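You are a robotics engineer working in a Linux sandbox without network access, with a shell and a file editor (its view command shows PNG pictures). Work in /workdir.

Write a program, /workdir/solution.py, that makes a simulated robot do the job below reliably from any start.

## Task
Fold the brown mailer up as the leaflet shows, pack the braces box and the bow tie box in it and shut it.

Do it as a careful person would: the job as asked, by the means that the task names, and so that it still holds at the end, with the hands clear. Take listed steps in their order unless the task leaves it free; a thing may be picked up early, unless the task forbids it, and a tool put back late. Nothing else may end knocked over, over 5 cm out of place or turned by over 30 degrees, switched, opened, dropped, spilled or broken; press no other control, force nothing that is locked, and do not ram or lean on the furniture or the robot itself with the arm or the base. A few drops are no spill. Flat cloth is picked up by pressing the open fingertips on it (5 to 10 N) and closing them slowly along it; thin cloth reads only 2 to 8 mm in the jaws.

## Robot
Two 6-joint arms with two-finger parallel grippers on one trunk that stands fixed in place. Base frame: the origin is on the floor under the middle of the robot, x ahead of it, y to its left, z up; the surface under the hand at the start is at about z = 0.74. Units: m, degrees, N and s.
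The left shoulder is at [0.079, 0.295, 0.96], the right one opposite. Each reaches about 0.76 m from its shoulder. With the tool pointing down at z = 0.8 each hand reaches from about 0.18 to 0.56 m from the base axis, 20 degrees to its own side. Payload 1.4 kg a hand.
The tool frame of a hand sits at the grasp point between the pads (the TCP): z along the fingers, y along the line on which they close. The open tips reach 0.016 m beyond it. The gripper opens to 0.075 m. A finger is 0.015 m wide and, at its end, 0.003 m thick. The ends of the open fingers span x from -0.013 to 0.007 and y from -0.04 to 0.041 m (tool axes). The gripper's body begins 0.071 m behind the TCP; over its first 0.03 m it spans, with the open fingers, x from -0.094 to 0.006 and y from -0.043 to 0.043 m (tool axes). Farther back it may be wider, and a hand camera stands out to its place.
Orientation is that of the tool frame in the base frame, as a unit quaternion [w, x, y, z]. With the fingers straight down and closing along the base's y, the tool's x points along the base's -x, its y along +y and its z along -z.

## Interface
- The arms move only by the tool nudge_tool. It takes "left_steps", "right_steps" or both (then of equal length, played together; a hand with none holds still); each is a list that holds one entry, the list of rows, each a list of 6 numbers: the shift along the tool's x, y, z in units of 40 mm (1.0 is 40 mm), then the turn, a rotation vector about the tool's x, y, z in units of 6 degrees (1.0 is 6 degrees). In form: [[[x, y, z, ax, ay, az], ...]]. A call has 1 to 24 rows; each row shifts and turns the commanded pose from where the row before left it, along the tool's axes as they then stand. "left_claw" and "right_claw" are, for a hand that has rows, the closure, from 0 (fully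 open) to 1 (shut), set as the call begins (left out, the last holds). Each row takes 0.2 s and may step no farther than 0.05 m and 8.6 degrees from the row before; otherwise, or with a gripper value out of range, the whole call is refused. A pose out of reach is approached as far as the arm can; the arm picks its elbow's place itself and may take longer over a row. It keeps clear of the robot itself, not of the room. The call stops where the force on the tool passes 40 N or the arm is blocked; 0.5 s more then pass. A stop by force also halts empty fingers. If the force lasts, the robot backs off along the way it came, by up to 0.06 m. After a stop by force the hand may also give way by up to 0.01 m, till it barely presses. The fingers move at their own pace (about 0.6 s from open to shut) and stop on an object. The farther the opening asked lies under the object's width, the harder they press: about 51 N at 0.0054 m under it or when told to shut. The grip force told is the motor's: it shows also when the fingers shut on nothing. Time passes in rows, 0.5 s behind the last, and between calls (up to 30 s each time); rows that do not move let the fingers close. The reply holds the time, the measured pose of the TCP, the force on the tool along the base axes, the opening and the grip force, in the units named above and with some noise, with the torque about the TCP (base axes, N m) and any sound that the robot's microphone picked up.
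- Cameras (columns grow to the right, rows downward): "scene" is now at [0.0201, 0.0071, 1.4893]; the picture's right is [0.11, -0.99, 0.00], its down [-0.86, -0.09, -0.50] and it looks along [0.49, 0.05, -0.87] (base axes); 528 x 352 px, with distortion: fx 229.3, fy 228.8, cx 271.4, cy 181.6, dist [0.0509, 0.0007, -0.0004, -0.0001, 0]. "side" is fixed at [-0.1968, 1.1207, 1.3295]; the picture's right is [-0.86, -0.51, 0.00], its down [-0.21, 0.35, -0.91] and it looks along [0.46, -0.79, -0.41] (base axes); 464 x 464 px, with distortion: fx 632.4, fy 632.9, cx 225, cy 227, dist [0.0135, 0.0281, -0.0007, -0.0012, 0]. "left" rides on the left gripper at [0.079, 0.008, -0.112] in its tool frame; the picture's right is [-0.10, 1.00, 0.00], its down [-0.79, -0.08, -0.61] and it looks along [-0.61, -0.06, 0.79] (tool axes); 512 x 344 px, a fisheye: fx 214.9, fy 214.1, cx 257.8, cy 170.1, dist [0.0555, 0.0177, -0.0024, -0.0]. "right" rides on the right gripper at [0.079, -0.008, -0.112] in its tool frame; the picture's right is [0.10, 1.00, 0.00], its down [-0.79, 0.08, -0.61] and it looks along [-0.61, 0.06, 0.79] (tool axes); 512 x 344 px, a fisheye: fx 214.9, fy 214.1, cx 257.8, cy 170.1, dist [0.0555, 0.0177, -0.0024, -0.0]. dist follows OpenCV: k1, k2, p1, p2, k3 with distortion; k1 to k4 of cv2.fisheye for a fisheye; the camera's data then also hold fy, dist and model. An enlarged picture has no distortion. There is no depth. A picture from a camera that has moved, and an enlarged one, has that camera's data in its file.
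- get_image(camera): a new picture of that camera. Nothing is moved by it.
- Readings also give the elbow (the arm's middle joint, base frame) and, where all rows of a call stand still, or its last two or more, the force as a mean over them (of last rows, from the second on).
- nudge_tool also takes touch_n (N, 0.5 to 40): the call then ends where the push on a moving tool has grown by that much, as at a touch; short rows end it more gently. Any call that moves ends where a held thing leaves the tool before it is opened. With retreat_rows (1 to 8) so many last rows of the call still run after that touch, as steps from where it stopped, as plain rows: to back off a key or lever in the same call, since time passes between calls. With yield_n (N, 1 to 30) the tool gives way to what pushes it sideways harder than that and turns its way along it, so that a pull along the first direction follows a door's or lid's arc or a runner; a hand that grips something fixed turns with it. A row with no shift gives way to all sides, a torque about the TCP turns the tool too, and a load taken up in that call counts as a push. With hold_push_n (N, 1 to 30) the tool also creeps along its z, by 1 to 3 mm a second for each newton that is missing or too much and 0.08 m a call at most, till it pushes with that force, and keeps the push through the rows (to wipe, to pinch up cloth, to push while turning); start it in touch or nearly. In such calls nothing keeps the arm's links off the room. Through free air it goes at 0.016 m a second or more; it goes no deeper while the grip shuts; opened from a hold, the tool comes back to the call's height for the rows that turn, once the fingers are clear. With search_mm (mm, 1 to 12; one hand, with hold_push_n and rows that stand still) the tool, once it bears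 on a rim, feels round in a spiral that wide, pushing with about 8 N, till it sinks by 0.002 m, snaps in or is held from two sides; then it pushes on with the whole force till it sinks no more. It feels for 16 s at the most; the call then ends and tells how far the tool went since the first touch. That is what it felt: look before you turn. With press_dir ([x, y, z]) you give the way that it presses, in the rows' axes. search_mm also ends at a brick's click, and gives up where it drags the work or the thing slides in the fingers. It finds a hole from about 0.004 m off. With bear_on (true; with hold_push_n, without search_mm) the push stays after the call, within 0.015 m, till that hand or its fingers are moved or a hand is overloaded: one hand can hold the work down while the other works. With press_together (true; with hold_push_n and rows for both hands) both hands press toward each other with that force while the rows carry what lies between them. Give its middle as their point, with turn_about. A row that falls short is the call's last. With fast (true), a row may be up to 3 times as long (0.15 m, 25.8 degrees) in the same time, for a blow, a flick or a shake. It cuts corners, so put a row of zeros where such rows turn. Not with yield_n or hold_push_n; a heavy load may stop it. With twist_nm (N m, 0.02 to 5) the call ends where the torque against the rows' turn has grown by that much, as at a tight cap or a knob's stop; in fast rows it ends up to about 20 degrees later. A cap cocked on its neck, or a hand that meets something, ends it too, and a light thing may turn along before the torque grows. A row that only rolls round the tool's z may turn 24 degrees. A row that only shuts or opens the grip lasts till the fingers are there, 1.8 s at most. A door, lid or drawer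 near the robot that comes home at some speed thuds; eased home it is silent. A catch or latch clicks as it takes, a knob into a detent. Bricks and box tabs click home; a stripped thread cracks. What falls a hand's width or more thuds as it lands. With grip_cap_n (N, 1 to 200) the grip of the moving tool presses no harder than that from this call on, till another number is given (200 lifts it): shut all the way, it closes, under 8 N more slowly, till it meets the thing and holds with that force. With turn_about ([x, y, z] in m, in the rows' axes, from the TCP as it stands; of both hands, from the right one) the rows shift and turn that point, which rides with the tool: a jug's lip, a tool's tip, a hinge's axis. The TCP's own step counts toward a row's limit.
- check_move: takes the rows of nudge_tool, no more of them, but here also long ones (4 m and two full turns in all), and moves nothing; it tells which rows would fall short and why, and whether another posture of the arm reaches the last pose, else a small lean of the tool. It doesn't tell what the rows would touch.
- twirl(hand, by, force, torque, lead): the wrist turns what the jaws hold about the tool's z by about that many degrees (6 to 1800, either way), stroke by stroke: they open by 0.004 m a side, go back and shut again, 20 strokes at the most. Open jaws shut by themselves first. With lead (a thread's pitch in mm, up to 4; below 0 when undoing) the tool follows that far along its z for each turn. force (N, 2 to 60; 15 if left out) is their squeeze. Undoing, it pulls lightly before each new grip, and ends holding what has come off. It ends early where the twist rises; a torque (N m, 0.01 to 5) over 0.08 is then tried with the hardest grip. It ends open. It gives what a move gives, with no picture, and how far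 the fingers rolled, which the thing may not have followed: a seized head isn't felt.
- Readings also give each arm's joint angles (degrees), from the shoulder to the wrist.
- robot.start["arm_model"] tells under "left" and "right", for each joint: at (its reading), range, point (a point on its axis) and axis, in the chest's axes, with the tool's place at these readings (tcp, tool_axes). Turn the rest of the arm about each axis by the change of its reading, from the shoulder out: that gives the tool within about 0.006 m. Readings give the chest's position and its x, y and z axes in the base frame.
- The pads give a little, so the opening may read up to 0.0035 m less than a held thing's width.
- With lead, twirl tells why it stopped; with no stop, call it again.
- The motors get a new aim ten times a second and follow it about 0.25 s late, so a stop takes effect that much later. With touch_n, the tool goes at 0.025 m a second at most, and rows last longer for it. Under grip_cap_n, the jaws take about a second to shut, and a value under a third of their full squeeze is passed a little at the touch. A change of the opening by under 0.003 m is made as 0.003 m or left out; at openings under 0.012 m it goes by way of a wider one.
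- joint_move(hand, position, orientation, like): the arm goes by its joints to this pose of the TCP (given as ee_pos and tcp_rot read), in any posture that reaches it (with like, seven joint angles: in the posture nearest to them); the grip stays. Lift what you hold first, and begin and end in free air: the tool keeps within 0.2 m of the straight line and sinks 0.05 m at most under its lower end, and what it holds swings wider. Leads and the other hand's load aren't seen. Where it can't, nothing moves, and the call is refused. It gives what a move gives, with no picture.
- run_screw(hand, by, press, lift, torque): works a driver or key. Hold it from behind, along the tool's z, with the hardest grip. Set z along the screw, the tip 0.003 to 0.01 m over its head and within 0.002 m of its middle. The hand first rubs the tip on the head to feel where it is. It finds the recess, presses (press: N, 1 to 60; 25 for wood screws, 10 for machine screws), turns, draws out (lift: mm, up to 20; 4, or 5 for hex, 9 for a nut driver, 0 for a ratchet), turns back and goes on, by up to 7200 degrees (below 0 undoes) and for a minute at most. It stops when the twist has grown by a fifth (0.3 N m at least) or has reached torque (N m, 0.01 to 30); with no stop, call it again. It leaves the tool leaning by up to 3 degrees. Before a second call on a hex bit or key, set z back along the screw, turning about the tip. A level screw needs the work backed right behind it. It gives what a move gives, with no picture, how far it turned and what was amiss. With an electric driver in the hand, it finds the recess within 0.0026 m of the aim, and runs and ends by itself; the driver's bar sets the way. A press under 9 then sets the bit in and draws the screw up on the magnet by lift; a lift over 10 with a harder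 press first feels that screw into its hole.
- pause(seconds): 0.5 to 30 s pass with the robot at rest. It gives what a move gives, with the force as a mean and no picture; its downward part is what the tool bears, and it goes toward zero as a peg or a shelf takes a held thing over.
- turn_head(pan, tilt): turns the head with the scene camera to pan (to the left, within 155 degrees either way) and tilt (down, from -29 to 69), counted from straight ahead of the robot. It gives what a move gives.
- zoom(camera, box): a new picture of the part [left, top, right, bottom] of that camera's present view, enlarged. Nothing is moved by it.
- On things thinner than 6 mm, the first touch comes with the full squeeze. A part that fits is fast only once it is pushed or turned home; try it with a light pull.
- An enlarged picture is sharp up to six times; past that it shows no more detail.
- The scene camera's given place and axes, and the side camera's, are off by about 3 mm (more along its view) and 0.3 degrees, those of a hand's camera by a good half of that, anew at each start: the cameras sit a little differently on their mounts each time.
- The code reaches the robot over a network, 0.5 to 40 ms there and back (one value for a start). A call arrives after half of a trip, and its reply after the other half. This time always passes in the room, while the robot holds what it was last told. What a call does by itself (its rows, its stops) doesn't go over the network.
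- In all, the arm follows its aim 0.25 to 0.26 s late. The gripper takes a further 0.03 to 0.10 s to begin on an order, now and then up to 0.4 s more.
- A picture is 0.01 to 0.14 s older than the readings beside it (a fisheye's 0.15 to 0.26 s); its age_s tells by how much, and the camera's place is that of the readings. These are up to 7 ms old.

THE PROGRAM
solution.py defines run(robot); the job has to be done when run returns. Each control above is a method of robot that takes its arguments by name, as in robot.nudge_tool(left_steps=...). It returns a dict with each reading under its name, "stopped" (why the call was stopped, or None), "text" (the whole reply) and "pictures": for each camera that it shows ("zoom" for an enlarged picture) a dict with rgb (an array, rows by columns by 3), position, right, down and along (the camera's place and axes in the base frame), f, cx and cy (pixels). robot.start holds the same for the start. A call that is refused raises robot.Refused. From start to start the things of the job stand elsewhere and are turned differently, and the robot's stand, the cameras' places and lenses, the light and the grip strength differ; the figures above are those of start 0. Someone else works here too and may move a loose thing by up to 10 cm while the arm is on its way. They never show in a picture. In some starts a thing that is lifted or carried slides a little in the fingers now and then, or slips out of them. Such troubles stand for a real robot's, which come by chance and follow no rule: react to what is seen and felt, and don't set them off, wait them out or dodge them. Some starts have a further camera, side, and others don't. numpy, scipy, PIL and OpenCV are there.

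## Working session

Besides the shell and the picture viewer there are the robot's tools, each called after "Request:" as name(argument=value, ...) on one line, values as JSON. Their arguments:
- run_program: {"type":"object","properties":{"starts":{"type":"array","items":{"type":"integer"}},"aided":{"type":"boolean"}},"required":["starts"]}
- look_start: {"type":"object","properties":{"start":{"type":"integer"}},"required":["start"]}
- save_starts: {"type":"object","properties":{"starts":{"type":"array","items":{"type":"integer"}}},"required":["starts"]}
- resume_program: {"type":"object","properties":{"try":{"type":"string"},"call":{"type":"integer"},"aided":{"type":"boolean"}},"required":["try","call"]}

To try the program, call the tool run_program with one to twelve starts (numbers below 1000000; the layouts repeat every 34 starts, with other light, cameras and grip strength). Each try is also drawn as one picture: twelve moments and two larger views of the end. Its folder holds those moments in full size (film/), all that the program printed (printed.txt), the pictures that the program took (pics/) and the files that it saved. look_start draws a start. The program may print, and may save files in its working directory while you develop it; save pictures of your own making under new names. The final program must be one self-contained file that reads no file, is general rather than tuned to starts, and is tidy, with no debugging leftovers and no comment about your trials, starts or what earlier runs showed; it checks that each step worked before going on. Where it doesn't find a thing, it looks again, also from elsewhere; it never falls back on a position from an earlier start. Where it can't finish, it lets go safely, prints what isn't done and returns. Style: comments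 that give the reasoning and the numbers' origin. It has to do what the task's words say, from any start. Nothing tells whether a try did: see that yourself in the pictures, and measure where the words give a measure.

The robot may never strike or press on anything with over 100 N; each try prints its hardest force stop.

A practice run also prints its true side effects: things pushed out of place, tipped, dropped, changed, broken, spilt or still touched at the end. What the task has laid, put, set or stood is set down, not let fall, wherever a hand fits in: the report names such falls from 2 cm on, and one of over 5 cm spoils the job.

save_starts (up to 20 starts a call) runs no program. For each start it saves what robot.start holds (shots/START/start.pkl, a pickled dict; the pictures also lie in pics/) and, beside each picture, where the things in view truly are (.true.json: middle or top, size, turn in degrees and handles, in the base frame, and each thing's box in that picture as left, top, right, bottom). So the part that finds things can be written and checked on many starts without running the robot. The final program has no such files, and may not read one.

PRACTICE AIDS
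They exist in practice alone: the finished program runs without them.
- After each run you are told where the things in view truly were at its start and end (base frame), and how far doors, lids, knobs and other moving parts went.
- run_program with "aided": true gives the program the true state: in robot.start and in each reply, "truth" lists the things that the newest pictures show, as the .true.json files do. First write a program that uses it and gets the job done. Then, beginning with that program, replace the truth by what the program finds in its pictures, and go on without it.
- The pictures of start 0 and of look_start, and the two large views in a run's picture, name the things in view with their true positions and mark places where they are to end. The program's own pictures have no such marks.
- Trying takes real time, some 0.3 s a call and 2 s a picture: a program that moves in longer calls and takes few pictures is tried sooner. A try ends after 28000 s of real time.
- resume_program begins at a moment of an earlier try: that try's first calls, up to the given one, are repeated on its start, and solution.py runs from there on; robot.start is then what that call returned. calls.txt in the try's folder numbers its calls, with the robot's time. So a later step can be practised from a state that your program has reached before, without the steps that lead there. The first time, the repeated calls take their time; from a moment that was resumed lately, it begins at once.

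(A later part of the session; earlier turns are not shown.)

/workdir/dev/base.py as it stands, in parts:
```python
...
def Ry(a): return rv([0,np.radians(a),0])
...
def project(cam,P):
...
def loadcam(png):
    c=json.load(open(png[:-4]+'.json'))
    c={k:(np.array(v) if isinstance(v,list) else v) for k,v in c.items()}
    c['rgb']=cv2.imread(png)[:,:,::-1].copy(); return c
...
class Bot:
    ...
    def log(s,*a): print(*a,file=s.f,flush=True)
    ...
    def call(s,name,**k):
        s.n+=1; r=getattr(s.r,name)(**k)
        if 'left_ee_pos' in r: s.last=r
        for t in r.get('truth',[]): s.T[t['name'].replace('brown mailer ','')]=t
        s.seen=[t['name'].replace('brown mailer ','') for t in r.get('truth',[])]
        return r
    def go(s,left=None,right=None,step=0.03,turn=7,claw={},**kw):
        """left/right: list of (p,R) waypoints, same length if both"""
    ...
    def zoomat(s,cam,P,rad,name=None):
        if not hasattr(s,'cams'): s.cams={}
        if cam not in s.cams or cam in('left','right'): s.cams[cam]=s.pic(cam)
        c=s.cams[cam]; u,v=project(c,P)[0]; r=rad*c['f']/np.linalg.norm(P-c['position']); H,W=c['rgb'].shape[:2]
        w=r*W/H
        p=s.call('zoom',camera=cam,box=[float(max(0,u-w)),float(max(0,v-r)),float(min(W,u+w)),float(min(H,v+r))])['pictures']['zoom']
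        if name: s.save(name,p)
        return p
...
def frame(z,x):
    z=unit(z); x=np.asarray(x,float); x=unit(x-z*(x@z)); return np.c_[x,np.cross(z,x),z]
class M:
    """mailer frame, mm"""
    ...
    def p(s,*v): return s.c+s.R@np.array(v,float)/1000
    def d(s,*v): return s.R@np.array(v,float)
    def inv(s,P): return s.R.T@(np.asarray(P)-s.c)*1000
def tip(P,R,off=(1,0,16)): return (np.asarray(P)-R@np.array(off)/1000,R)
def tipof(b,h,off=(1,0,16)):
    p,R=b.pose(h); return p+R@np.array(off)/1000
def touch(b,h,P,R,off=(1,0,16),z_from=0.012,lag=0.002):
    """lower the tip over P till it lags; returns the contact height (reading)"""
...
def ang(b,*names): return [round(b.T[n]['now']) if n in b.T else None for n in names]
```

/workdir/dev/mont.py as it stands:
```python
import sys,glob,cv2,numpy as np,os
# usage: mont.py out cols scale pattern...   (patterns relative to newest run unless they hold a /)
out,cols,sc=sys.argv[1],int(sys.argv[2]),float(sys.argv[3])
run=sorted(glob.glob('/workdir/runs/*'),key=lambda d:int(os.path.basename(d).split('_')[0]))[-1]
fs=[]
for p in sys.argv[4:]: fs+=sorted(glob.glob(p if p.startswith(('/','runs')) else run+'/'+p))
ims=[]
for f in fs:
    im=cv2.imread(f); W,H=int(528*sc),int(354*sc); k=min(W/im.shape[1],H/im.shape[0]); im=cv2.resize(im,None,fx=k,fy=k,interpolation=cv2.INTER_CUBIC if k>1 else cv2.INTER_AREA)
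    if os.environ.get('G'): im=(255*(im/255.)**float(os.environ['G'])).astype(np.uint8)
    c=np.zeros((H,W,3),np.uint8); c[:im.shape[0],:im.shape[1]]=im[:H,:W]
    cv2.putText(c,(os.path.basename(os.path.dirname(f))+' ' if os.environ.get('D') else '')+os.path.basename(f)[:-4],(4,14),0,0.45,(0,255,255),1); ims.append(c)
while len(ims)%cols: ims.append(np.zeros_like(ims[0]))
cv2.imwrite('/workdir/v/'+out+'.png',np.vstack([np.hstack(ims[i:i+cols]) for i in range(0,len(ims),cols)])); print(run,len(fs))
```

```bash
cat > /workdir/solution.py <<'EOF'
import sys; sys.path.insert(0,'/workdir/dev')
from base import *
def run(robot):
    b=Bot(robot); m=M((0.448,-0.141),-81.6)
    b.call('turn_head',pan=-10,tilt=60)
    RR=frame(m.d(-0.3,0,-1),m.d(0,-1,0))
    b.go(right=tip(m.p(45,0,80),RR),claw={'right':1})
    b.go(right=[tip(m.p(45,0,10),RR)]*2)
    b.go(right=[tip(m.p(45,0,-12),RR)]*2,step=0.005)
    b.zoomat('scene',m.p(-100,0,20),0.15)
    A=lambda:ang(b,'left outer wall','left wall top','left inner wall')+[b.T['brown mailer']['tilt']]
    RL=frame(m.d(0.15,0,-1),m.d(0,-1,0)); off=(1,0,16)
    b.go(left=tip(m.p(-230,0,60),RL,off),claw={'left':1})
    z0=touch(b,'left',m.p(-230,0,0),RL)-0.74; b.log('z0',z0)
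    def step(x,z,t=8,v=True):
        R=frame(m.d(np.sin(np.radians(t)),0,-np.cos(np.radians(t))),m.d(0,-1,0))
        b.go(left=[tip(m.p(x,0,z+z0*1000),R,off)]*2,step=0.005,turn=3)
        b.log('L',x,z,t,m.inv(tipof(b,'left',off)).round(1),b.last['left_ft_force'],A())
    for a in ((-220,0),(-208,0),(-208,6),(-208,12),(-206,22),(-202,35),(-196,48),(-188,58,20),(-175,62,35),(-160,62,45),(-140,62,50),(-120,62,50),(-100,62,50),(-80,62,50)): step(*a)
    b.zoomat('scene',m.p(-100,0,20),0.12,'s0')
    for a in ((-100,62,50),(-120,62,50),(-140,62,50),(-160,55,50),(-190,40,50),(-230,30,50)): step(*a)
    b.zoomat('scene',m.p(-100,0,20),0.12,'s1')
    b.call('pause',seconds=10); b.log('paused',A())
    b.call('pause',seconds=30); b.log('paused',A())
    for a in ((-160,45,50),(-120,55,50),(-90,55,50),(-70,50,50),(-55,42,50)): step(*a)
    b.zoomat('scene',m.p(-100,0,20),0.12,'s2')
    for a in ((-70,50,50),(-90,55,50),(-120,55,50),(-160,45,50),(-230,30,50)): step(*a)
    b.zoomat('scene',m.p(-100,0,20),0.12,'s3')
    b.call('pause',seconds=30); b.log('paused',A())
EOF
```

```text
(no output)
```

Request:
run_program(starts=[2], aided=true)

```text
start 2: the program ran to its end; ended at 143 s after 54 calls; force stops 0; side effects: wj mailer is still touched; picture: runs/012_start2/film.png
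truly, at the start (base frame, m): brown mailer middle [0.448, -0.141, 0.741], turned -82.0 degrees; braces box middle [0.497, -0.549, 0.749], turned -20.0 degrees; brown mailer inside top [0.452, -0.141, 0.743], turned -82.0 degrees; bow tie box middle [0.565, 0.263, 0.749], turned -151.0 degrees; brown mailer right inner wall middle [0.476, -0.33, 0.741], turned to 0.0 degrees (shut 90.0, open 0.0); brown mailer right front ear middle [0.38, -0.268, 0.741], turned to -0.0 degrees (shut 90.0, open 0.0); brown mailer right wall top middle [0.471, -0.298, 0.741], turned to 0.0 degrees (shut 90.0, open 0.0); brown mailer left inner wall middle [0.42, 0.048, 0.741], turned to 0.0 degrees (shut 90.0, open 0.0); brown mailer right outer wall middle [0.466, -0.264, 0.741], turned to -0.0 degrees (shut 90.0, open 0.0)
truly, at the end (base frame, m): brown mailer middle [0.447, -0.14, 0.741], turned -82.0 degrees; braces box middle [0.497, -0.549, 0.749], turned -20.0 degrees; brown mailer inside top [0.451, -0.139, 0.743], turned -82.0 degrees; bow tie box middle [0.565, 0.263, 0.749], turned -151.0 degrees; brown mailer left inner wall middle [0.42, 0.049, 0.742], turned to 0.1 degrees (shut 90.0, open 0.0); brown mailer right outer wall middle [0.465, -0.263, 0.742], turned to 0.0 degrees (shut 90.0, open 0.0); brown mailer left wall top middle [0.425, 0.016, 0.742], turned to 0.0 degrees (shut 90.0, open 0.0); brown mailer back wall middle [0.534, -0.127, 0.741], turned to 0.0 degrees (shut 90.0, open 0.0); brown mailer front wall middle [0.362, -0.152, 0.742], turned to 0.0 degrees (shut 90.0, open 0.0); brown mailer right back ear middle [0.549, -0.241, 0.742], turned to 0.0 degrees (shut 90.0, open 0.0); brown mailer right wall top middle [0.47, -0.296, 0.742], turned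 to -0.0 degrees (shut 90.0, open 0.0); brown mailer right front ear middle [0.379, -0.266, 0.742], turned to 0.0 degrees (shut 90.0, open 0.0); brown mailer left outer wall middle [0.43, -0.017, 0.742], turned to 0.1 degrees (shut 90.0, open 0.0); brown mailer right inner wall middle [0.475, -0.329, 0.742], turned to -0.0 degrees (shut 90.0, open 0.0); brown mailer left back ear middle [0.516, -0.014, 0.742], turned to 0.0 degrees (shut 90.0, open 0.0); brown mailer left front ear middle [0.346, -0.039, 0.742], turned to -0.0 degrees (shut 90.0, open 0.0)
truly, parts that move: brown mailer right inner wall turns from 90 (shut) to 0 (open) degrees: 0 at the start, 0 to 0 on the way, -0 at the end; brown mailer right front ear turns from 90 (shut) to 0 (open) degrees: -0 at the start, -0 to -0 on the way, 0 at the end; brown mailer right wall top turns from 90 (shut) to 0 (open) degrees: 0 at the start, 0 to 0 on the way, -0 at the end; brown mailer left inner wall turns from 90 (shut) to 0 (open) degrees: 0 at the start, 0 to 5.8 on the way, 0.1 at the end; brown mailer right outer wall turns from 90 (shut) to 0 (open) degrees: -0 at the start, -0 to -0 on the way, 0 at the end; brown mailer back wall turns from 90 (shut) to 0 (open) degrees: -0 at the start, -0 to -0 on the way, 0 at the end; brown mailer front wall turns from 90 (shut) to 0 (open) degrees: 0 at the start, 0 to 0 on the way, 0 at the end; brown mailer right back ear turns from 90 (shut) to 0 (open) degrees: 0 at the start, 0 to 0 on the way, 0 at the end
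```

```bash
cd /workdir; dev/L; G=0.7 python3 dev/mont.py m 2 0.9 's?*.png'
```

```text
z0 -0.0014200411573223048
L -220 0 8 [-222.    -0.7   -0.7] [-2.6, 1.8, 1.0] [0, 0, 0, 0]
L -208 0 8 [-217.4   -1.    -1.2] [-2.1, 4.7, 3.6] [0, 0, 0, 0]
L -208 6 8 [-216.8   -0.3    0.9] [0.3, 2.9, -1.4] [0, 0, 0, 0]
L -208 12 8 [-217.2   -0.3    7.3] [3.1, 1.1, -2.2] [2, 1, 1, 0]
L -206 22 8 [-216.1   -0.1   16.1] [0.8, 2.7, -1.7] [4, 3, 3, 0]
L -202 35 8 [-213.4   -0.3   28.7] [0.2, 2.9, -0.1] [7, 6, 6, 0]
L -196 48 8 [-198.2    0.5   43.4] [0.8, 0.0, -0.8] [0, 0, 0, 0]
L -188 58 20 [-189.8   -1.2   54.3] [2.4, -1.0, -0.8] [0, 0, 0, 0]
L -175 62 35 [-176.5   -0.7   58.8] [2.6, -0.7, -0.5] [0, 0, 0, 0]
L -160 62 45 [-161.    -0.6   61.3] [-0.5, 0.2, 1.3] [0, 0, 0, 0]
L -140 62 50 [-141.2    0.4   60.8] [1.3, 0.1, 1.0] [0, 0, 0, 0]
L -120 62 50 [-120.8   -1.9   60.7] [-1.7, 1.4, 0.8] [0, 0, 0, 0]
L -100 62 50 [-100.9   -1.4   60.9] [-2.1, 0.9, 1.3] [0, 0, 0, 0]
L -80 62 50 [-80.   -1.8  61.6] [-2.2, 1.3, 1.0] [0, 0, 0, 0]
L -100 62 50 [-100.5   -0.4   57.7] [3.1, -1.9, -1.7] [0, 0, 0, 0]
L -120 62 50 [-119.6    0.8   58.1] [2.7, -2.2, -1.7] [0, 0, 0, 0]
L -140 62 50 [-139.2    0.9   58.2] [1.9, -1.3, -1.1] [0, 0, 0, 0]
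L -160 55 50 [-160.5   -0.4   51. ] [1.5, -0.1, -0.7] [0, 0, 0, 0]
L -190 40 50 [-190.7    0.6   38.3] [-0.5, 0.3, 0.3] [0, 0, 0, 0]
L -230 30 50 [-229.7    1.8   28.7] [0.0, 0.3, 0.5] [0, 0, 0, 0]
paused [0, 0, 0, 0]
paused [0, 0, 0, 0]
L -160 45 50 [-160.5   -1.5   45.3] [-1.2, 0.3, 1.5] [0, 0, 0, 0]
L -120 55 50 [-119.5   -0.1   56. ] [-2.3, 0.2, 0.6] [0, 0, 0, 0]
L -90 55 50 [-90.2  -0.7  55.3] [-2.2, 2.0, 1.3] [0, 0, 0, 0]
L -70 50 50 [-71.   -1.7  50.3] [-1.7, 1.8, 1.4] [0, 0, 0, 0]
L -55 42 50 [-56.1  -1.5  41.8] [-2.5, 1.6, 1.1] [0, 0, 0, 0]
L -70 50 50 [-70.5   0.5  47.2] [1.8, -1.2, -1.6] [0, 0, 0, 0]
L -90 55 50 [-89.5   0.8  52.2] [2.0, -1.4, -0.3] [0, 0, 0, 0]
L -120 55 50 [-119.8    1.    52. ] [2.0, -1.0, -1.1] [0, 0, 0, 0]
L -160 45 50 [-160.6    0.3   42.2] [2.0, -1.0, -0.6] [0, 0, 0, 0]
L -230 30 50 [-229.5    1.4   27.3] [1.3, -0.5, -0.6] [0, 0, 0, 0]
paused [0, 0, 0, 0]
/workdir/runs/012_start2 4
```

View /workdir/v/m.png

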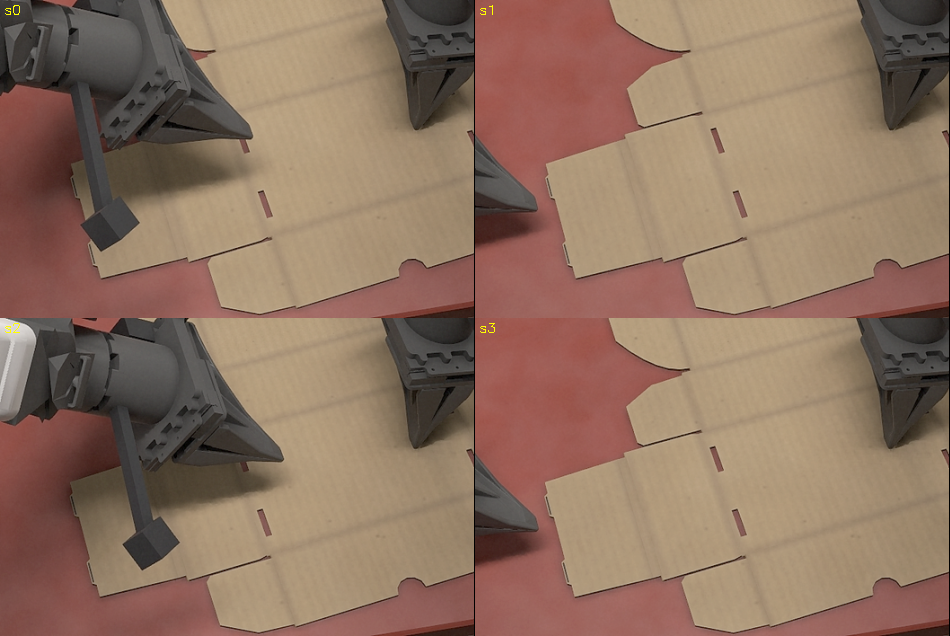

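```bash
cat > /workdir/solution.py <<'EOF'
import sys; sys.path.insert(0,'/workdir/dev')
from base import *
def run(robot):
    b=Bot(robot); m=M((0.448,-0.141),-81.6)
    b.call('turn_head',pan=-10,tilt=60)
    RR=frame(m.d(-0.3,0,-1),m.d(0,-1,0))
    b.go(right=tip(m.p(45,0,80),RR),claw={'right':1})
    b.go(right=[tip(m.p(45,0,10),RR)]*2)
    b.go(right=[tip(m.p(45,0,-12),RR)]*2,step=0.005)
    b.zoomat('scene',m.p(-100,0,20),0.15)
    A=lambda:ang(b,'left outer wall','left wall top','left inner wall')+[b.T['brown mailer']['tilt']]
    gap=40
    def RT(t,roll=0): return frame(m.d(np.sin(np.radians(t)),0,-np.cos(np.radians(t))),m.d(0,-1,0))@Ry(roll)
    RL=RT(10); s=np.sign(RL[:,1]@m.d(-1,0,0)); off=(1,s*gap/2,16)
    b.go(left=tip(m.p(-228,0,60),RL,off),claw={'left':1-gap/75})
    z0=touch(b,'left',m.p(-228,0,0),RL,off)-0.74; b.log('z0',z0)
    def step(x,z,t=10,roll=0):
        b.go(left=[tip(m.p(x,0,z+z0*1000),RT(t,roll),off)]*2,step=0.01,turn=7)
        b.log('L',x,z,t,roll,m.inv(tipof(b,'left',off)).round(1),b.last['left_ft_force'],A())
    for a in ((-218,-0.5),(-206,-0.5),(-206,16),(-206,18,10,-35),(-206,18,50,-35),(-195,18,55,-35),(-180,25,55,0)): step(*a)
    b.zoomat('scene',m.p(-150,0,20),0.08,'s')
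    if sum(A())<8: return
    for a in ((-160,45,50),(-140,50,50),(-120,55,50),(-100,55,50),(-80,55,50)): step(*a)
    b.zoomat('scene',m.p(-100,0,20),0.12,'s0')
    for a in ((-100,55,50),(-120,55,50),(-140,50,50),(-160,45,50),(-190,30,50),(-230,20,50)): step(*a)
    b.zoomat('scene',m.p(-100,0,20),0.12,'s1')
    b.call('pause',seconds=10); b.log('paused',A())
    b.call('pause',seconds=30); b.log('paused',A())
    for a in ((-160,20,50),(-120,45,50),(-90,50,50),(-70,45,50),(-55,35,50)): step(*a)
    b.zoomat('scene',m.p(-100,0,20),0.12,'s2')
    for a in ((-70,45,50),(-90,50,50),(-120,45,50),(-160,30,50)): step(*a)
    b.zoomat('scene',m.p(-100,0,20),0.12,'s3')
    b.call('pause',seconds=30); b.log('paused',A())
EOF
```

```text
(no output)
```

Request:
run_program(starts=[2], aided=true)

```text
start 2: the program ran to its end; ended at 27 s after 25 calls; force stops 1, the hardest at 40 N; side effects: wj mailer is still touched; picture: runs/013_start2/film.png
truly, at the start (base frame, m): brown mailer middle [0.448, -0.141, 0.741], turned -82.0 degrees; braces box middle [0.497, -0.549, 0.749], turned -20.0 degrees; brown mailer inside top [0.452, -0.141, 0.743], turned -82.0 degrees; bow tie box middle [0.565, 0.263, 0.749], turned -151.0 degrees; brown mailer right inner wall middle [0.476, -0.33, 0.741], turned to 0.0 degrees (shut 90.0, open 0.0); brown mailer right front ear middle [0.38, -0.268, 0.741], turned to -0.0 degrees (shut 90.0, open 0.0); brown mailer right wall top middle [0.471, -0.298, 0.741], turned to 0.0 degrees (shut 90.0, open 0.0); brown mailer left inner wall middle [0.42, 0.048, 0.741], turned to 0.0 degrees (shut 90.0, open 0.0); brown mailer right outer wall middle [0.466, -0.264, 0.741], turned to -0.0 degrees (shut 90.0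, open 0.0)
truly, at the end (base frame, m): brown mailer middle [0.45, -0.147, 0.742], turned -83.0 degrees; braces box middle [0.497, -0.549, 0.749], turned -20.0 degrees; brown mailer inside top [0.454, -0.146, 0.743], turned -83.0 degrees; bow tie box middle [0.565, 0.263, 0.749], turned -151.0 degrees; brown mailer left inner wall middle [0.426, 0.043, 0.742], turned to 0.4 degrees (shut 90.0, open 0.0); brown mailer left wall top middle [0.43, 0.01, 0.742], turned to 0.4 degrees (shut 90.0, open 0.0); brown mailer right outer wall middle [0.466, -0.27, 0.742], turned to 0.3 degrees (shut 90.0, open 0.0); brown mailer back wall middle [0.537, -0.136, 0.742], turned to 0.0 degrees (shut 90.0, open 0.0); brown mailer front wall middle [0.364, -0.158, 0.742], turned to 0.2 degrees (shut 90.0, open 0.0); brown mailer left outer wall middle [0.434, -0.024, 0.742], turned to 0.1 degrees (shut 90.0, open 0.0); brown mailer right back ear middle [0.549, -0.25, 0.742], turned to 0.2 degrees (shut 90.0, open 0.0); brown mailer right front ear middle [0.379, -0.271, 0.742], turned to 0.2 degrees (shut 90.0, open 0.0); brown mailer right wall top middle [0.47, -0.303, 0.742], turned to -0.0 degrees (shut 90.0, open 0.0); brown mailer left front ear middle [0.351, -0.043, 0.742], turned to 0.0 degrees (shut 90.0, open 0.0); brown mailer left back ear middle [0.521, -0.022, 0.742], turned to 0.0 degrees (shut 90.0, open 0.0); brown mailer right inner wall middle [0.474, -0.336, 0.742], turned to -0.0 degrees (shut 90.0, open 0.0)
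truly, parts that move: brown mailer right inner wall turns from 90 (shut) to 0 (open) degrees: 0 at the start, 0 to 0 on the way, -0 at the end; brown mailer right front ear turns from 90 (shut) to 0 (open) degrees: -0 at the start, -0 to 0.2 on the way, 0.2 at the end; brown mailer right wall top turns from 90 (shut) to 0 (open) degrees: 0 at the start, 0 to 0 on the way, -0 at the end; brown mailer left inner wall turns from 90 (shut) to 0 (open) degrees: 0 at the start, 0 to 1.7 on the way, 0.4 at the end; brown mailer right outer wall turns from 90 (shut) to 0 (open) degrees: -0 at the start, -0 to 0.4 on the way, 0.3 at the end; brown mailer back wall turns from 90 (shut) to 0 (open) degrees: -0 at the start, -0 to -0 on the way, 0 at the end; brown mailer front wall turns from 90 (shut) to 0 (open) degrees: 0 at the start, 0 to 0.2 on the way, 0.2 at the end; brown mailer right back ear turns from 90 (shut) to 0 (open) degrees: 0 at the start, 0 to 0.2 on the way, 0.2 at the end
```

```bash
cd /workdir; dev/L; G=0.7 python3 dev/mont.py m 3 0.8 's*.png'
```

```text
z0 -0.0007337776524672934
L -218 -0.5 10 0 [-220.8   -0.8   -0.3] [-3.1, 0.9, 1.5] [0, 0, 0, 0]
L -206 -0.5 10 0 [-214.8   -0.8   -0.3] [-1.8, 4.7, 1.8] [0, 0, 0, 0]
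L -206 16 10 0 [-214.3   -0.3   12.7] [2.1, 1.1, -0.3] [4, 2, 2, 0]
L -206 18 10 -35 [-214.1   -1.    14.3] [2.3, 0.4, -1.7] [2, 2, 2, 0]
L -206 18 50 -35 [-215.7   -0.2    8.1] [-0.5, 3.0, 1.7] [1, 2, 2, 0]
L -195 18 55 -35 [-212.7    2.4    3.3] [-4.0, 11.8, 7.0] [0, 0, 0, 0]
   >> 24 stopped in row 3 (right hand): the force on the tool passed its limit at 40 N (the readings are from after the stop); the commanded pose is now the measured one ['stopped in row 3 (right hand): the force on the 
L -180 25 55 0 [-211.7    6.3    3. ] [0.3, -1.5, 0.9] [0, 0, 0, 0]
/workdir/runs/013_start2 1
```

View /workdir/v/m.png

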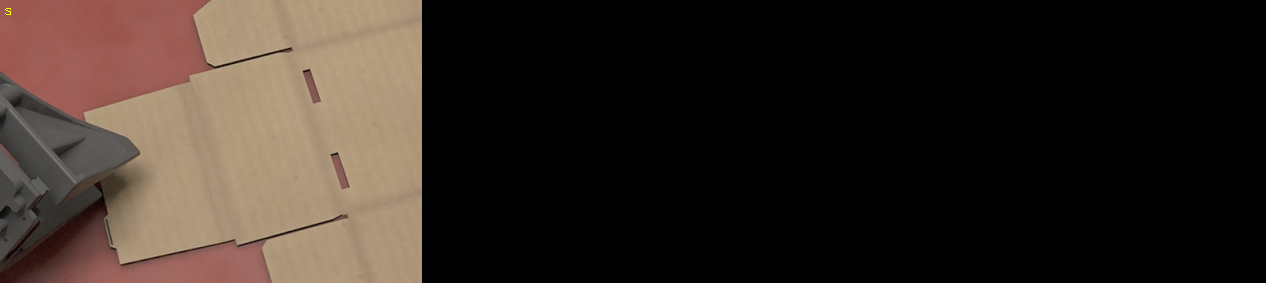

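```bash
cd /workdir/dev; cat > t3.py <<'EOF'
from base import *
for s in range(34):
    c=loadcam(f'/workdir/shots/{s}/pics/000_scene.png')
    xs=np.arange(0.1,1.15,0.004); ys=np.arange(-0.95,0.85,0.004); X,Y=np.meshgrid(xs[::-1],ys[::-1],indexing='ij')
    mp=project(c,np.c_[X.ravel(),Y.ravel(),np.full(X.size,0.74)]).astype(np.float32).reshape(*X.shape,2)
    im=cv2.remap(c['rgb'][:,:,::-1].copy(),mp,None,cv2.INTER_LINEAR)
    for x in (0.2,0.3,0.4,0.6,0.8): r=int((xs[-1]-x)/0.004); im[r,::3]=(255,255,0)
    for y in (-0.6,-0.3,0,0.3,0.6): r=int((ys[-1]-y)/0.004); im[::3,r]=(255,255,0)
    cv2.imwrite(f'/workdir/v/top{s:02d}.png',im)
EOF
python3 t3.py; cd ..; python3 dev/mont.py m 4 0.85 /workdir/v/top0[12679].png /workdir/v/top1[0459].png /workdir/v/top2[2379].png /workdir/v/top3[0123].png
```

```text
/workdir/runs/013_start2 17
```

View /workdir/v/m.png

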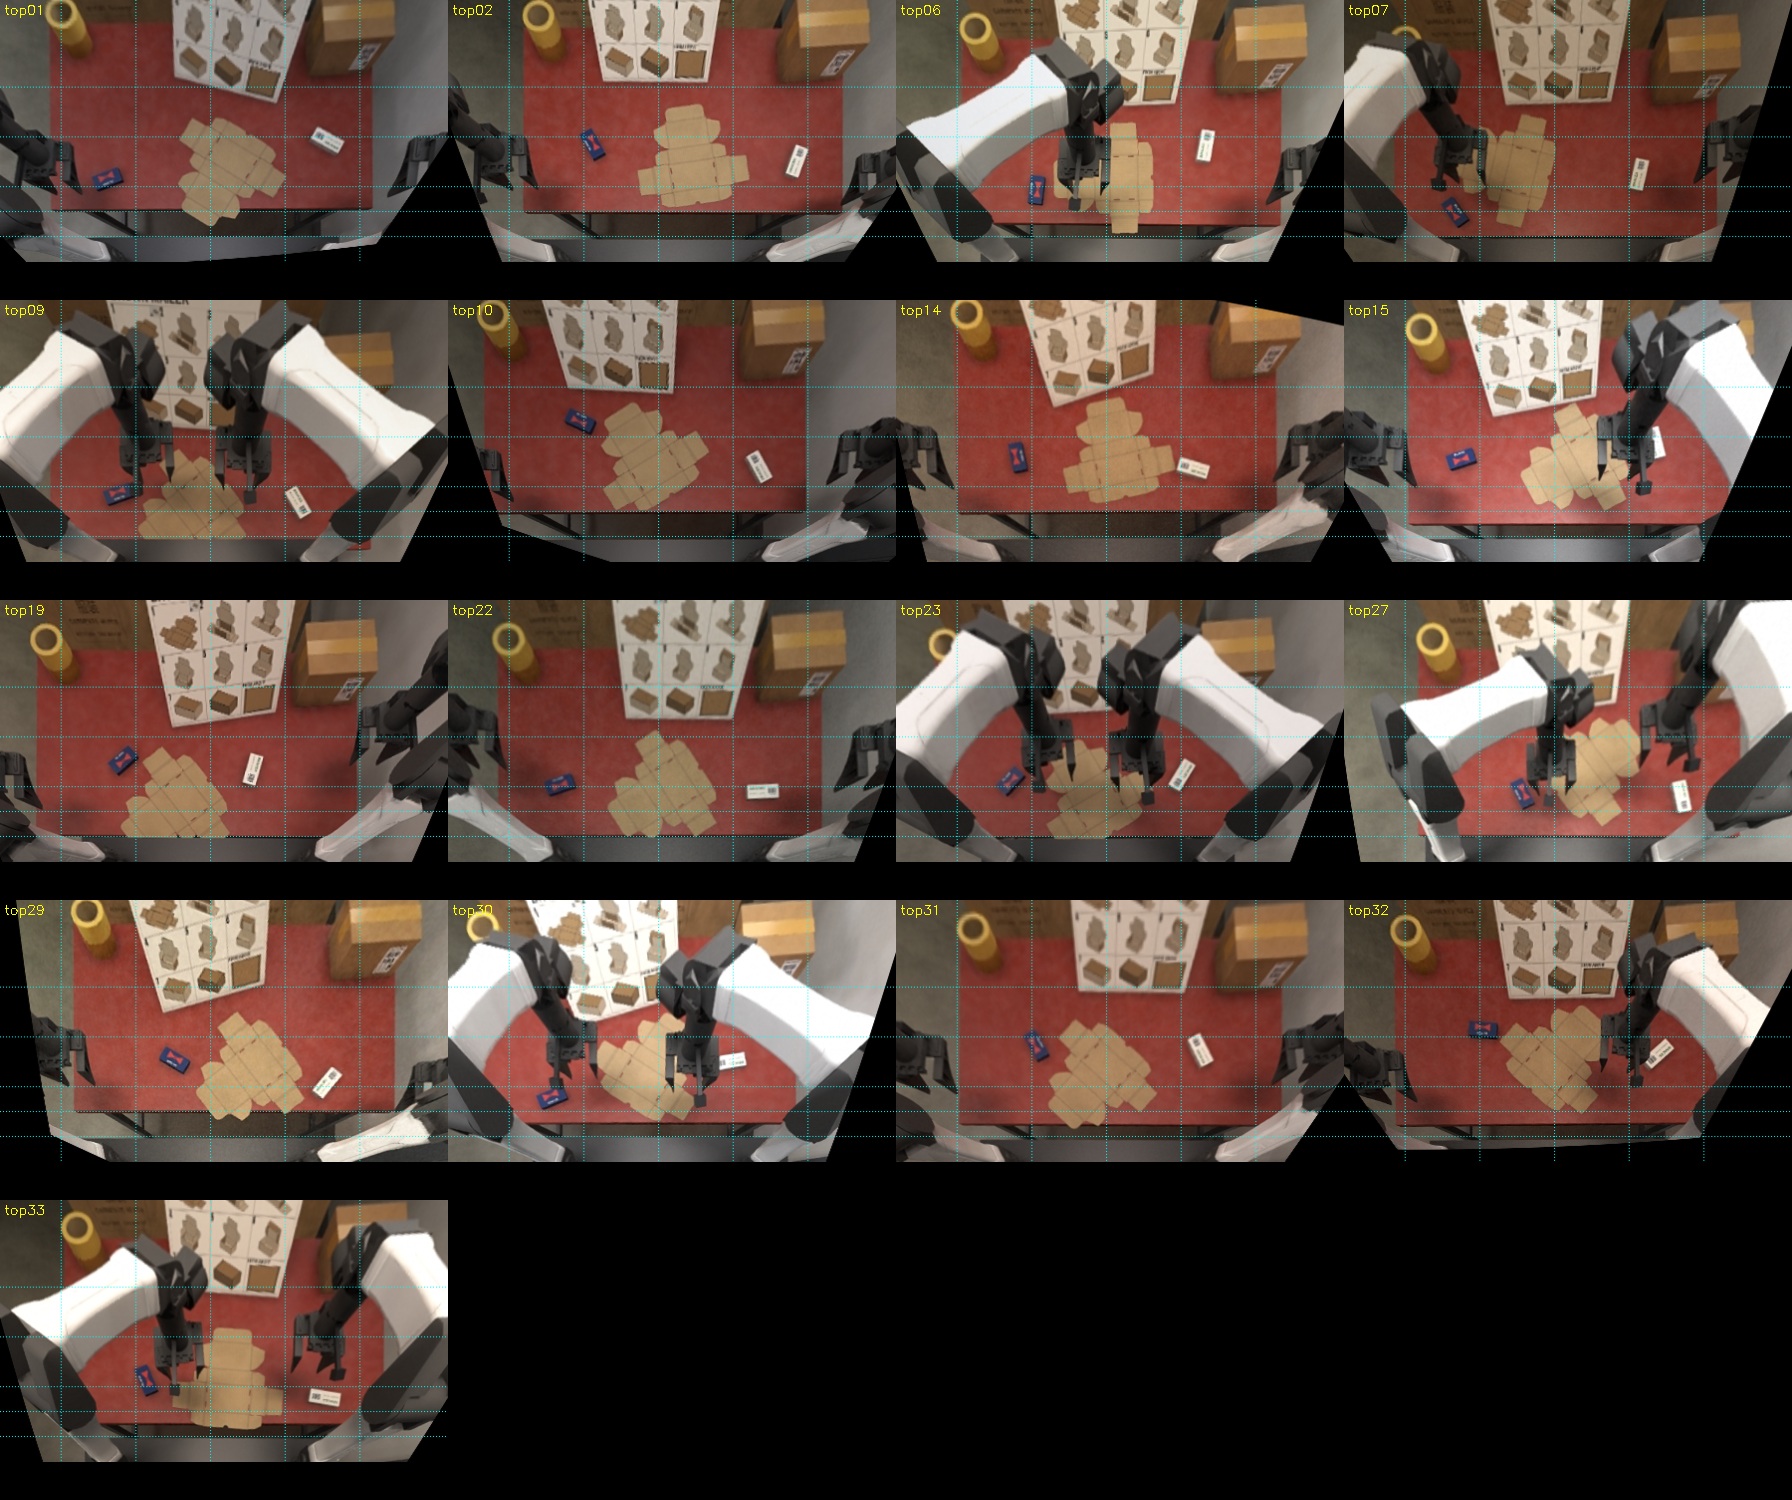

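```bash
cat > /workdir/solution.py <<'EOF'
import sys; sys.path.insert(0,'/workdir/dev')
from base import *
def run(robot):
    b=Bot(robot); m=M((0.435,-0.064),1)
    RL=frame(m.d(0,-0.4,-1),m.d(-1,0,0))
    b.go(left=tip(m.p(10,30,80),RL),claw={'left':1})
    b.go(left=[tip(m.p(10,30,10),RL)]*2)
    b.go(left=[tip(m.p(10,30,-8),RL)]*2,step=0.005)
    b.zoomat('scene',m.p(-100,0,20),0.17)
    A=lambda:ang(b,'left outer wall','left wall top','left inner wall')+[b.T['brown mailer']['tilt']]
    R=frame(m.d(0.4,1,-0.7),m.d(-1,0.3,0))
    def step(x,y,z,R=R):
        b.go(right=[tip(m.p(x,y,z),R)]*2,step=0.01,turn=4,claw={'right':1})
        b.log('R',x,y,z,m.inv(tipof(b,'right')).round(1),b.last['right_ft_force'],A())
    b.go(right=tip(m.p(-215,-90,120),R))
    for a in ((-215,-70,20),(-215,-62,-18),(-211,-40,-18),(-211,-40,10),(-195,-20,15),(-190,-20,30)): step(*a)
    b.zoomat('scene',m.p(-150,0,20),0.15,'s')
    if sum(A())<8: return
    R2=frame(m.d(0.8,0.8,-0.7),m.d(-1,1,0))
    def arc(a,r=60): step(-93-r*np.cos(np.radians(a)),-10,r*np.sin(np.radians(a)),R2)
    step(-170,-15,30,R2)
    for a in (30,45,60,45,30,15): arc(a,65)
    b.zoomat('scene',m.p(-100,0,20),0.15,'s0')
    b.call('pause',seconds=20); b.log('paused',A())
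    for a in (45,70,90,70,55,40,25): arc(a,55)
    b.zoomat('scene',m.p(-100,0,20),0.15,'s1')
    b.call('pause',seconds=20); b.log('paused',A())
    for a in (60,90,110,120,100,85,70,55,40): arc(a,55)
    b.zoomat('scene',m.p(-100,0,20),0.15,'s2')
    b.call('pause',seconds=20); b.log('paused',A())
EOF
```

```text
(no output)
```

Request:
run_program(starts=[6], aided=true)

```text
start 6: the program crashed; ended at 14 s after 13 calls; force stops 0; side effects: wj mailer is still touched; picture: runs/014_start6/film.png
truly, at the start (base frame, m): brown mailer middle [0.435, -0.064, 0.741], turned 1.0 degrees; braces box middle [0.558, -0.385, 0.749], turned -9.0 degrees; brown mailer inside top [0.435, -0.06, 0.743], turned 1.0 degrees; bow tie box middle [0.379, 0.285, 0.749], turned 174.0 degrees; brown mailer left back ear middle [0.318, 0.019, 0.741], turned to 0.0 degrees (shut 90.0, open 0.0); brown mailer left lid wing middle [0.326, 0.107, 0.741], turned to 0.0 degrees (shut 90.0, open 0.0); brown mailer left wall top middle [0.277, -0.068, 0.741], turned to -0.0 degrees (shut 90.0, open 0.0); brown mailer left inner wall middle [0.244, -0.068, 0.741], turned to -0.0 degrees (shut 90.0, open 0.0); brown mailer left outer wall middle [0.311, -0.067, 0.741], turned to -0.0 degrees (shut 90.0, open 0.0); brown mailer back wall middle [0.432, 0.024, 0.741], turned to -0.0 degrees (shut 90.0, open 0.0); brown mailer lid middle [0.43, 0.109, 0.741], turned to -0.0 degrees (shut 90.0, open 0.0); brown mailer tuck flap middle [0.428, 0.191, 0.741], turned to -0.0 degrees (shut 90.0, open 0.0); brown mailer left front ear middle [0.322, -0.152, 0.741], turned to -0.0 degrees (shut 90.0, open 0.0); brown mailer front wall middle [0.437, -0.15, 0.741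], turned to 0.0 degrees (shut 90.0, open 0.0); brown mailer right lid wing middle [0.535, 0.112, 0.741], turned to 0.0 degrees (shut 90.0, open 0.0); brown mailer right back ear middle [0.547, 0.025, 0.741], turned to 0.0 degrees (shut 90.0, open 0.0)
truly, at the end (base frame, m): brown mailer middle [0.435, -0.064, 0.741], turned 1.0 degrees; braces box middle [0.558, -0.385, 0.749], turned -9.0 degrees; brown mailer inside top [0.435, -0.06, 0.743], turned 1.0 degrees; bow tie box middle [0.379, 0.285, 0.749], turned 174.0 degrees; brown mailer back wall middle [0.432, 0.023, 0.741], turned to 0.0 degrees (shut 90.0, open 0.0); brown mailer right back ear middle [0.547, 0.025, 0.741], turned to 0.0 degrees (shut 90.0, open 0.0); brown mailer right outer wall middle [0.559, -0.061, 0.741], turned to 0.0 degrees (shut 90.0, open 0.0); brown mailer front wall middle [0.437, -0.15, 0.741], turned to -0.0 degrees (shut 90.0, open 0.0); brown mailer left back ear middle [0.318, 0.019, 0.741], turned to 0.0 degrees (shut 90.0, open 0.0); brown mailer lid middle [0.43, 0.109, 0.741], turned to -0.0 degrees (shut 90.0, open 0.0); brown mailer left outer wall middle [0.311, -0.067, 0.741], turned to 0.0 degrees (shut 90.0, open 0.0); brown mailer right wall top middle [0.592, -0.06, 0.742], turned to -0.0 degrees (shut 90.0, open 0.0); brown mailer right front ear middle [0.552, -0.147, 0.742], turned to 0.0 degrees (shut 90.0, open 0.0); brown mailer right lid wing middle [0.535, 0.112, 0.741], turned to 0.0 degrees (shut 90.0, open 0.0); brown mailer left wall top middle [0.277, -0.068, 0.742], turned to -0.0 degrees (shut 90.0, open 0.0); brown mailer left front ear middle [0.322, -0.152, 0.742], turned to 0.0 degrees (shut 90.0, open 0.0)
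truly, parts that move: brown mailer left back ear turns from 90 (shut) to 0 (open) degrees: 0 at the start, 0 to 0 on the way, 0 at the end; brown mailer left lid wing turns from 90 (shut) to 0 (open) degrees: 0 at the start, 0 to 0 on the way, 0 at the end; brown mailer left wall top turns from 90 (shut) to 0 (open) degrees: -0 at the start, -0 to -0 on the way, -0 at the end; brown mailer left inner wall turns from 90 (shut) to 0 (open) degrees: -0 at the start, -0 to -0 on the way, -0 at the end; brown mailer left outer wall turns from 90 (shut) to 0 (open) degrees: -0 at the start, -0 to -0 on the way, 0 at the end; brown mailer back wall turns from 90 (shut) to 0 (open) degrees: -0 at the start, -0 to -0 on the way, 0 at the end; brown mailer lid turns from 90 (shut) to 0 (open) degrees: -0 at the start, -0 to -0 on the way, -0 at the end; brown mailer tuck flap turns from 90 (shut) to 0 (open) degrees: -0 at the start, -0 to -0 on the way, -0 at the end
Traceback (most recent call last):
  File "solution.py", line 18, in run
    if sum(A())<8: return
       ~~~^^^^^
TypeError: unsupported operand type(s) for +: 'int' and 'NoneType'
```

```bash
cd /workdir; dev/L; G=0.7 python3 dev/mont.py m 4 0.7 's*.png'
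```

```text
   >> 6 None ["right hand out of reach, approached as far as the arm can: row 8 (row 8: the arm would meet the robot's body; short by 0.018 m and 3.0 degrees)"]
   >> 7 None ["right hand out of reach, approached as far as the arm can: row 1 (row 1: the arm would meet the robot's body; short by 0.01 m and 0.0 degrees)"]
R -215 -70 20 [-211.5 -214.8  160.1] [-1.4, -0.8, -0.6] [0, 0, None, 0]
   >> 8 None ["right hand out of reach, approached as far as the arm can: row 1 (row 1: the arm would meet the robot's body; short by 0.01 m and 0.0 degrees)"]
R -215 -62 -18 [-211.5 -214.8  160.1] [-0.1, -0.1, -0.1] [0, 0, None, 0]
   >> 9 None ["right hand out of reach, approached as far as the arm can: row 1 (row 1: the arm would meet the robot's body; short by 0.007 m and 0.0 degrees)"]
R -211 -40 -18 [-211.5 -214.8  160.1] [-0.8, 0.6, -0.3] [0, 0, None, 0]
R -211 -40 10 [-209.1 -206.1  184.8] [-1.0, -0.8, -0.8] [0, 0, None, 0]
R -195 -20 15 [-196.1 -182.8  182. ] [0.5, -1.1, 0.7] [0, 0, None, 0]
R -190 -20 30 [-189.5 -178.1  193.5] [-0.3, -0.2, -1.3] [0, 0, None, 0]
Traceback (most recent call last):
  File "solution.py", line 18, in run
    if sum(A())<8: return
       ~~~^^^^^
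TypeError: unsupported operand type(s) for +: 'int' and 'NoneType'
/workdir/runs/014_start6 1
```

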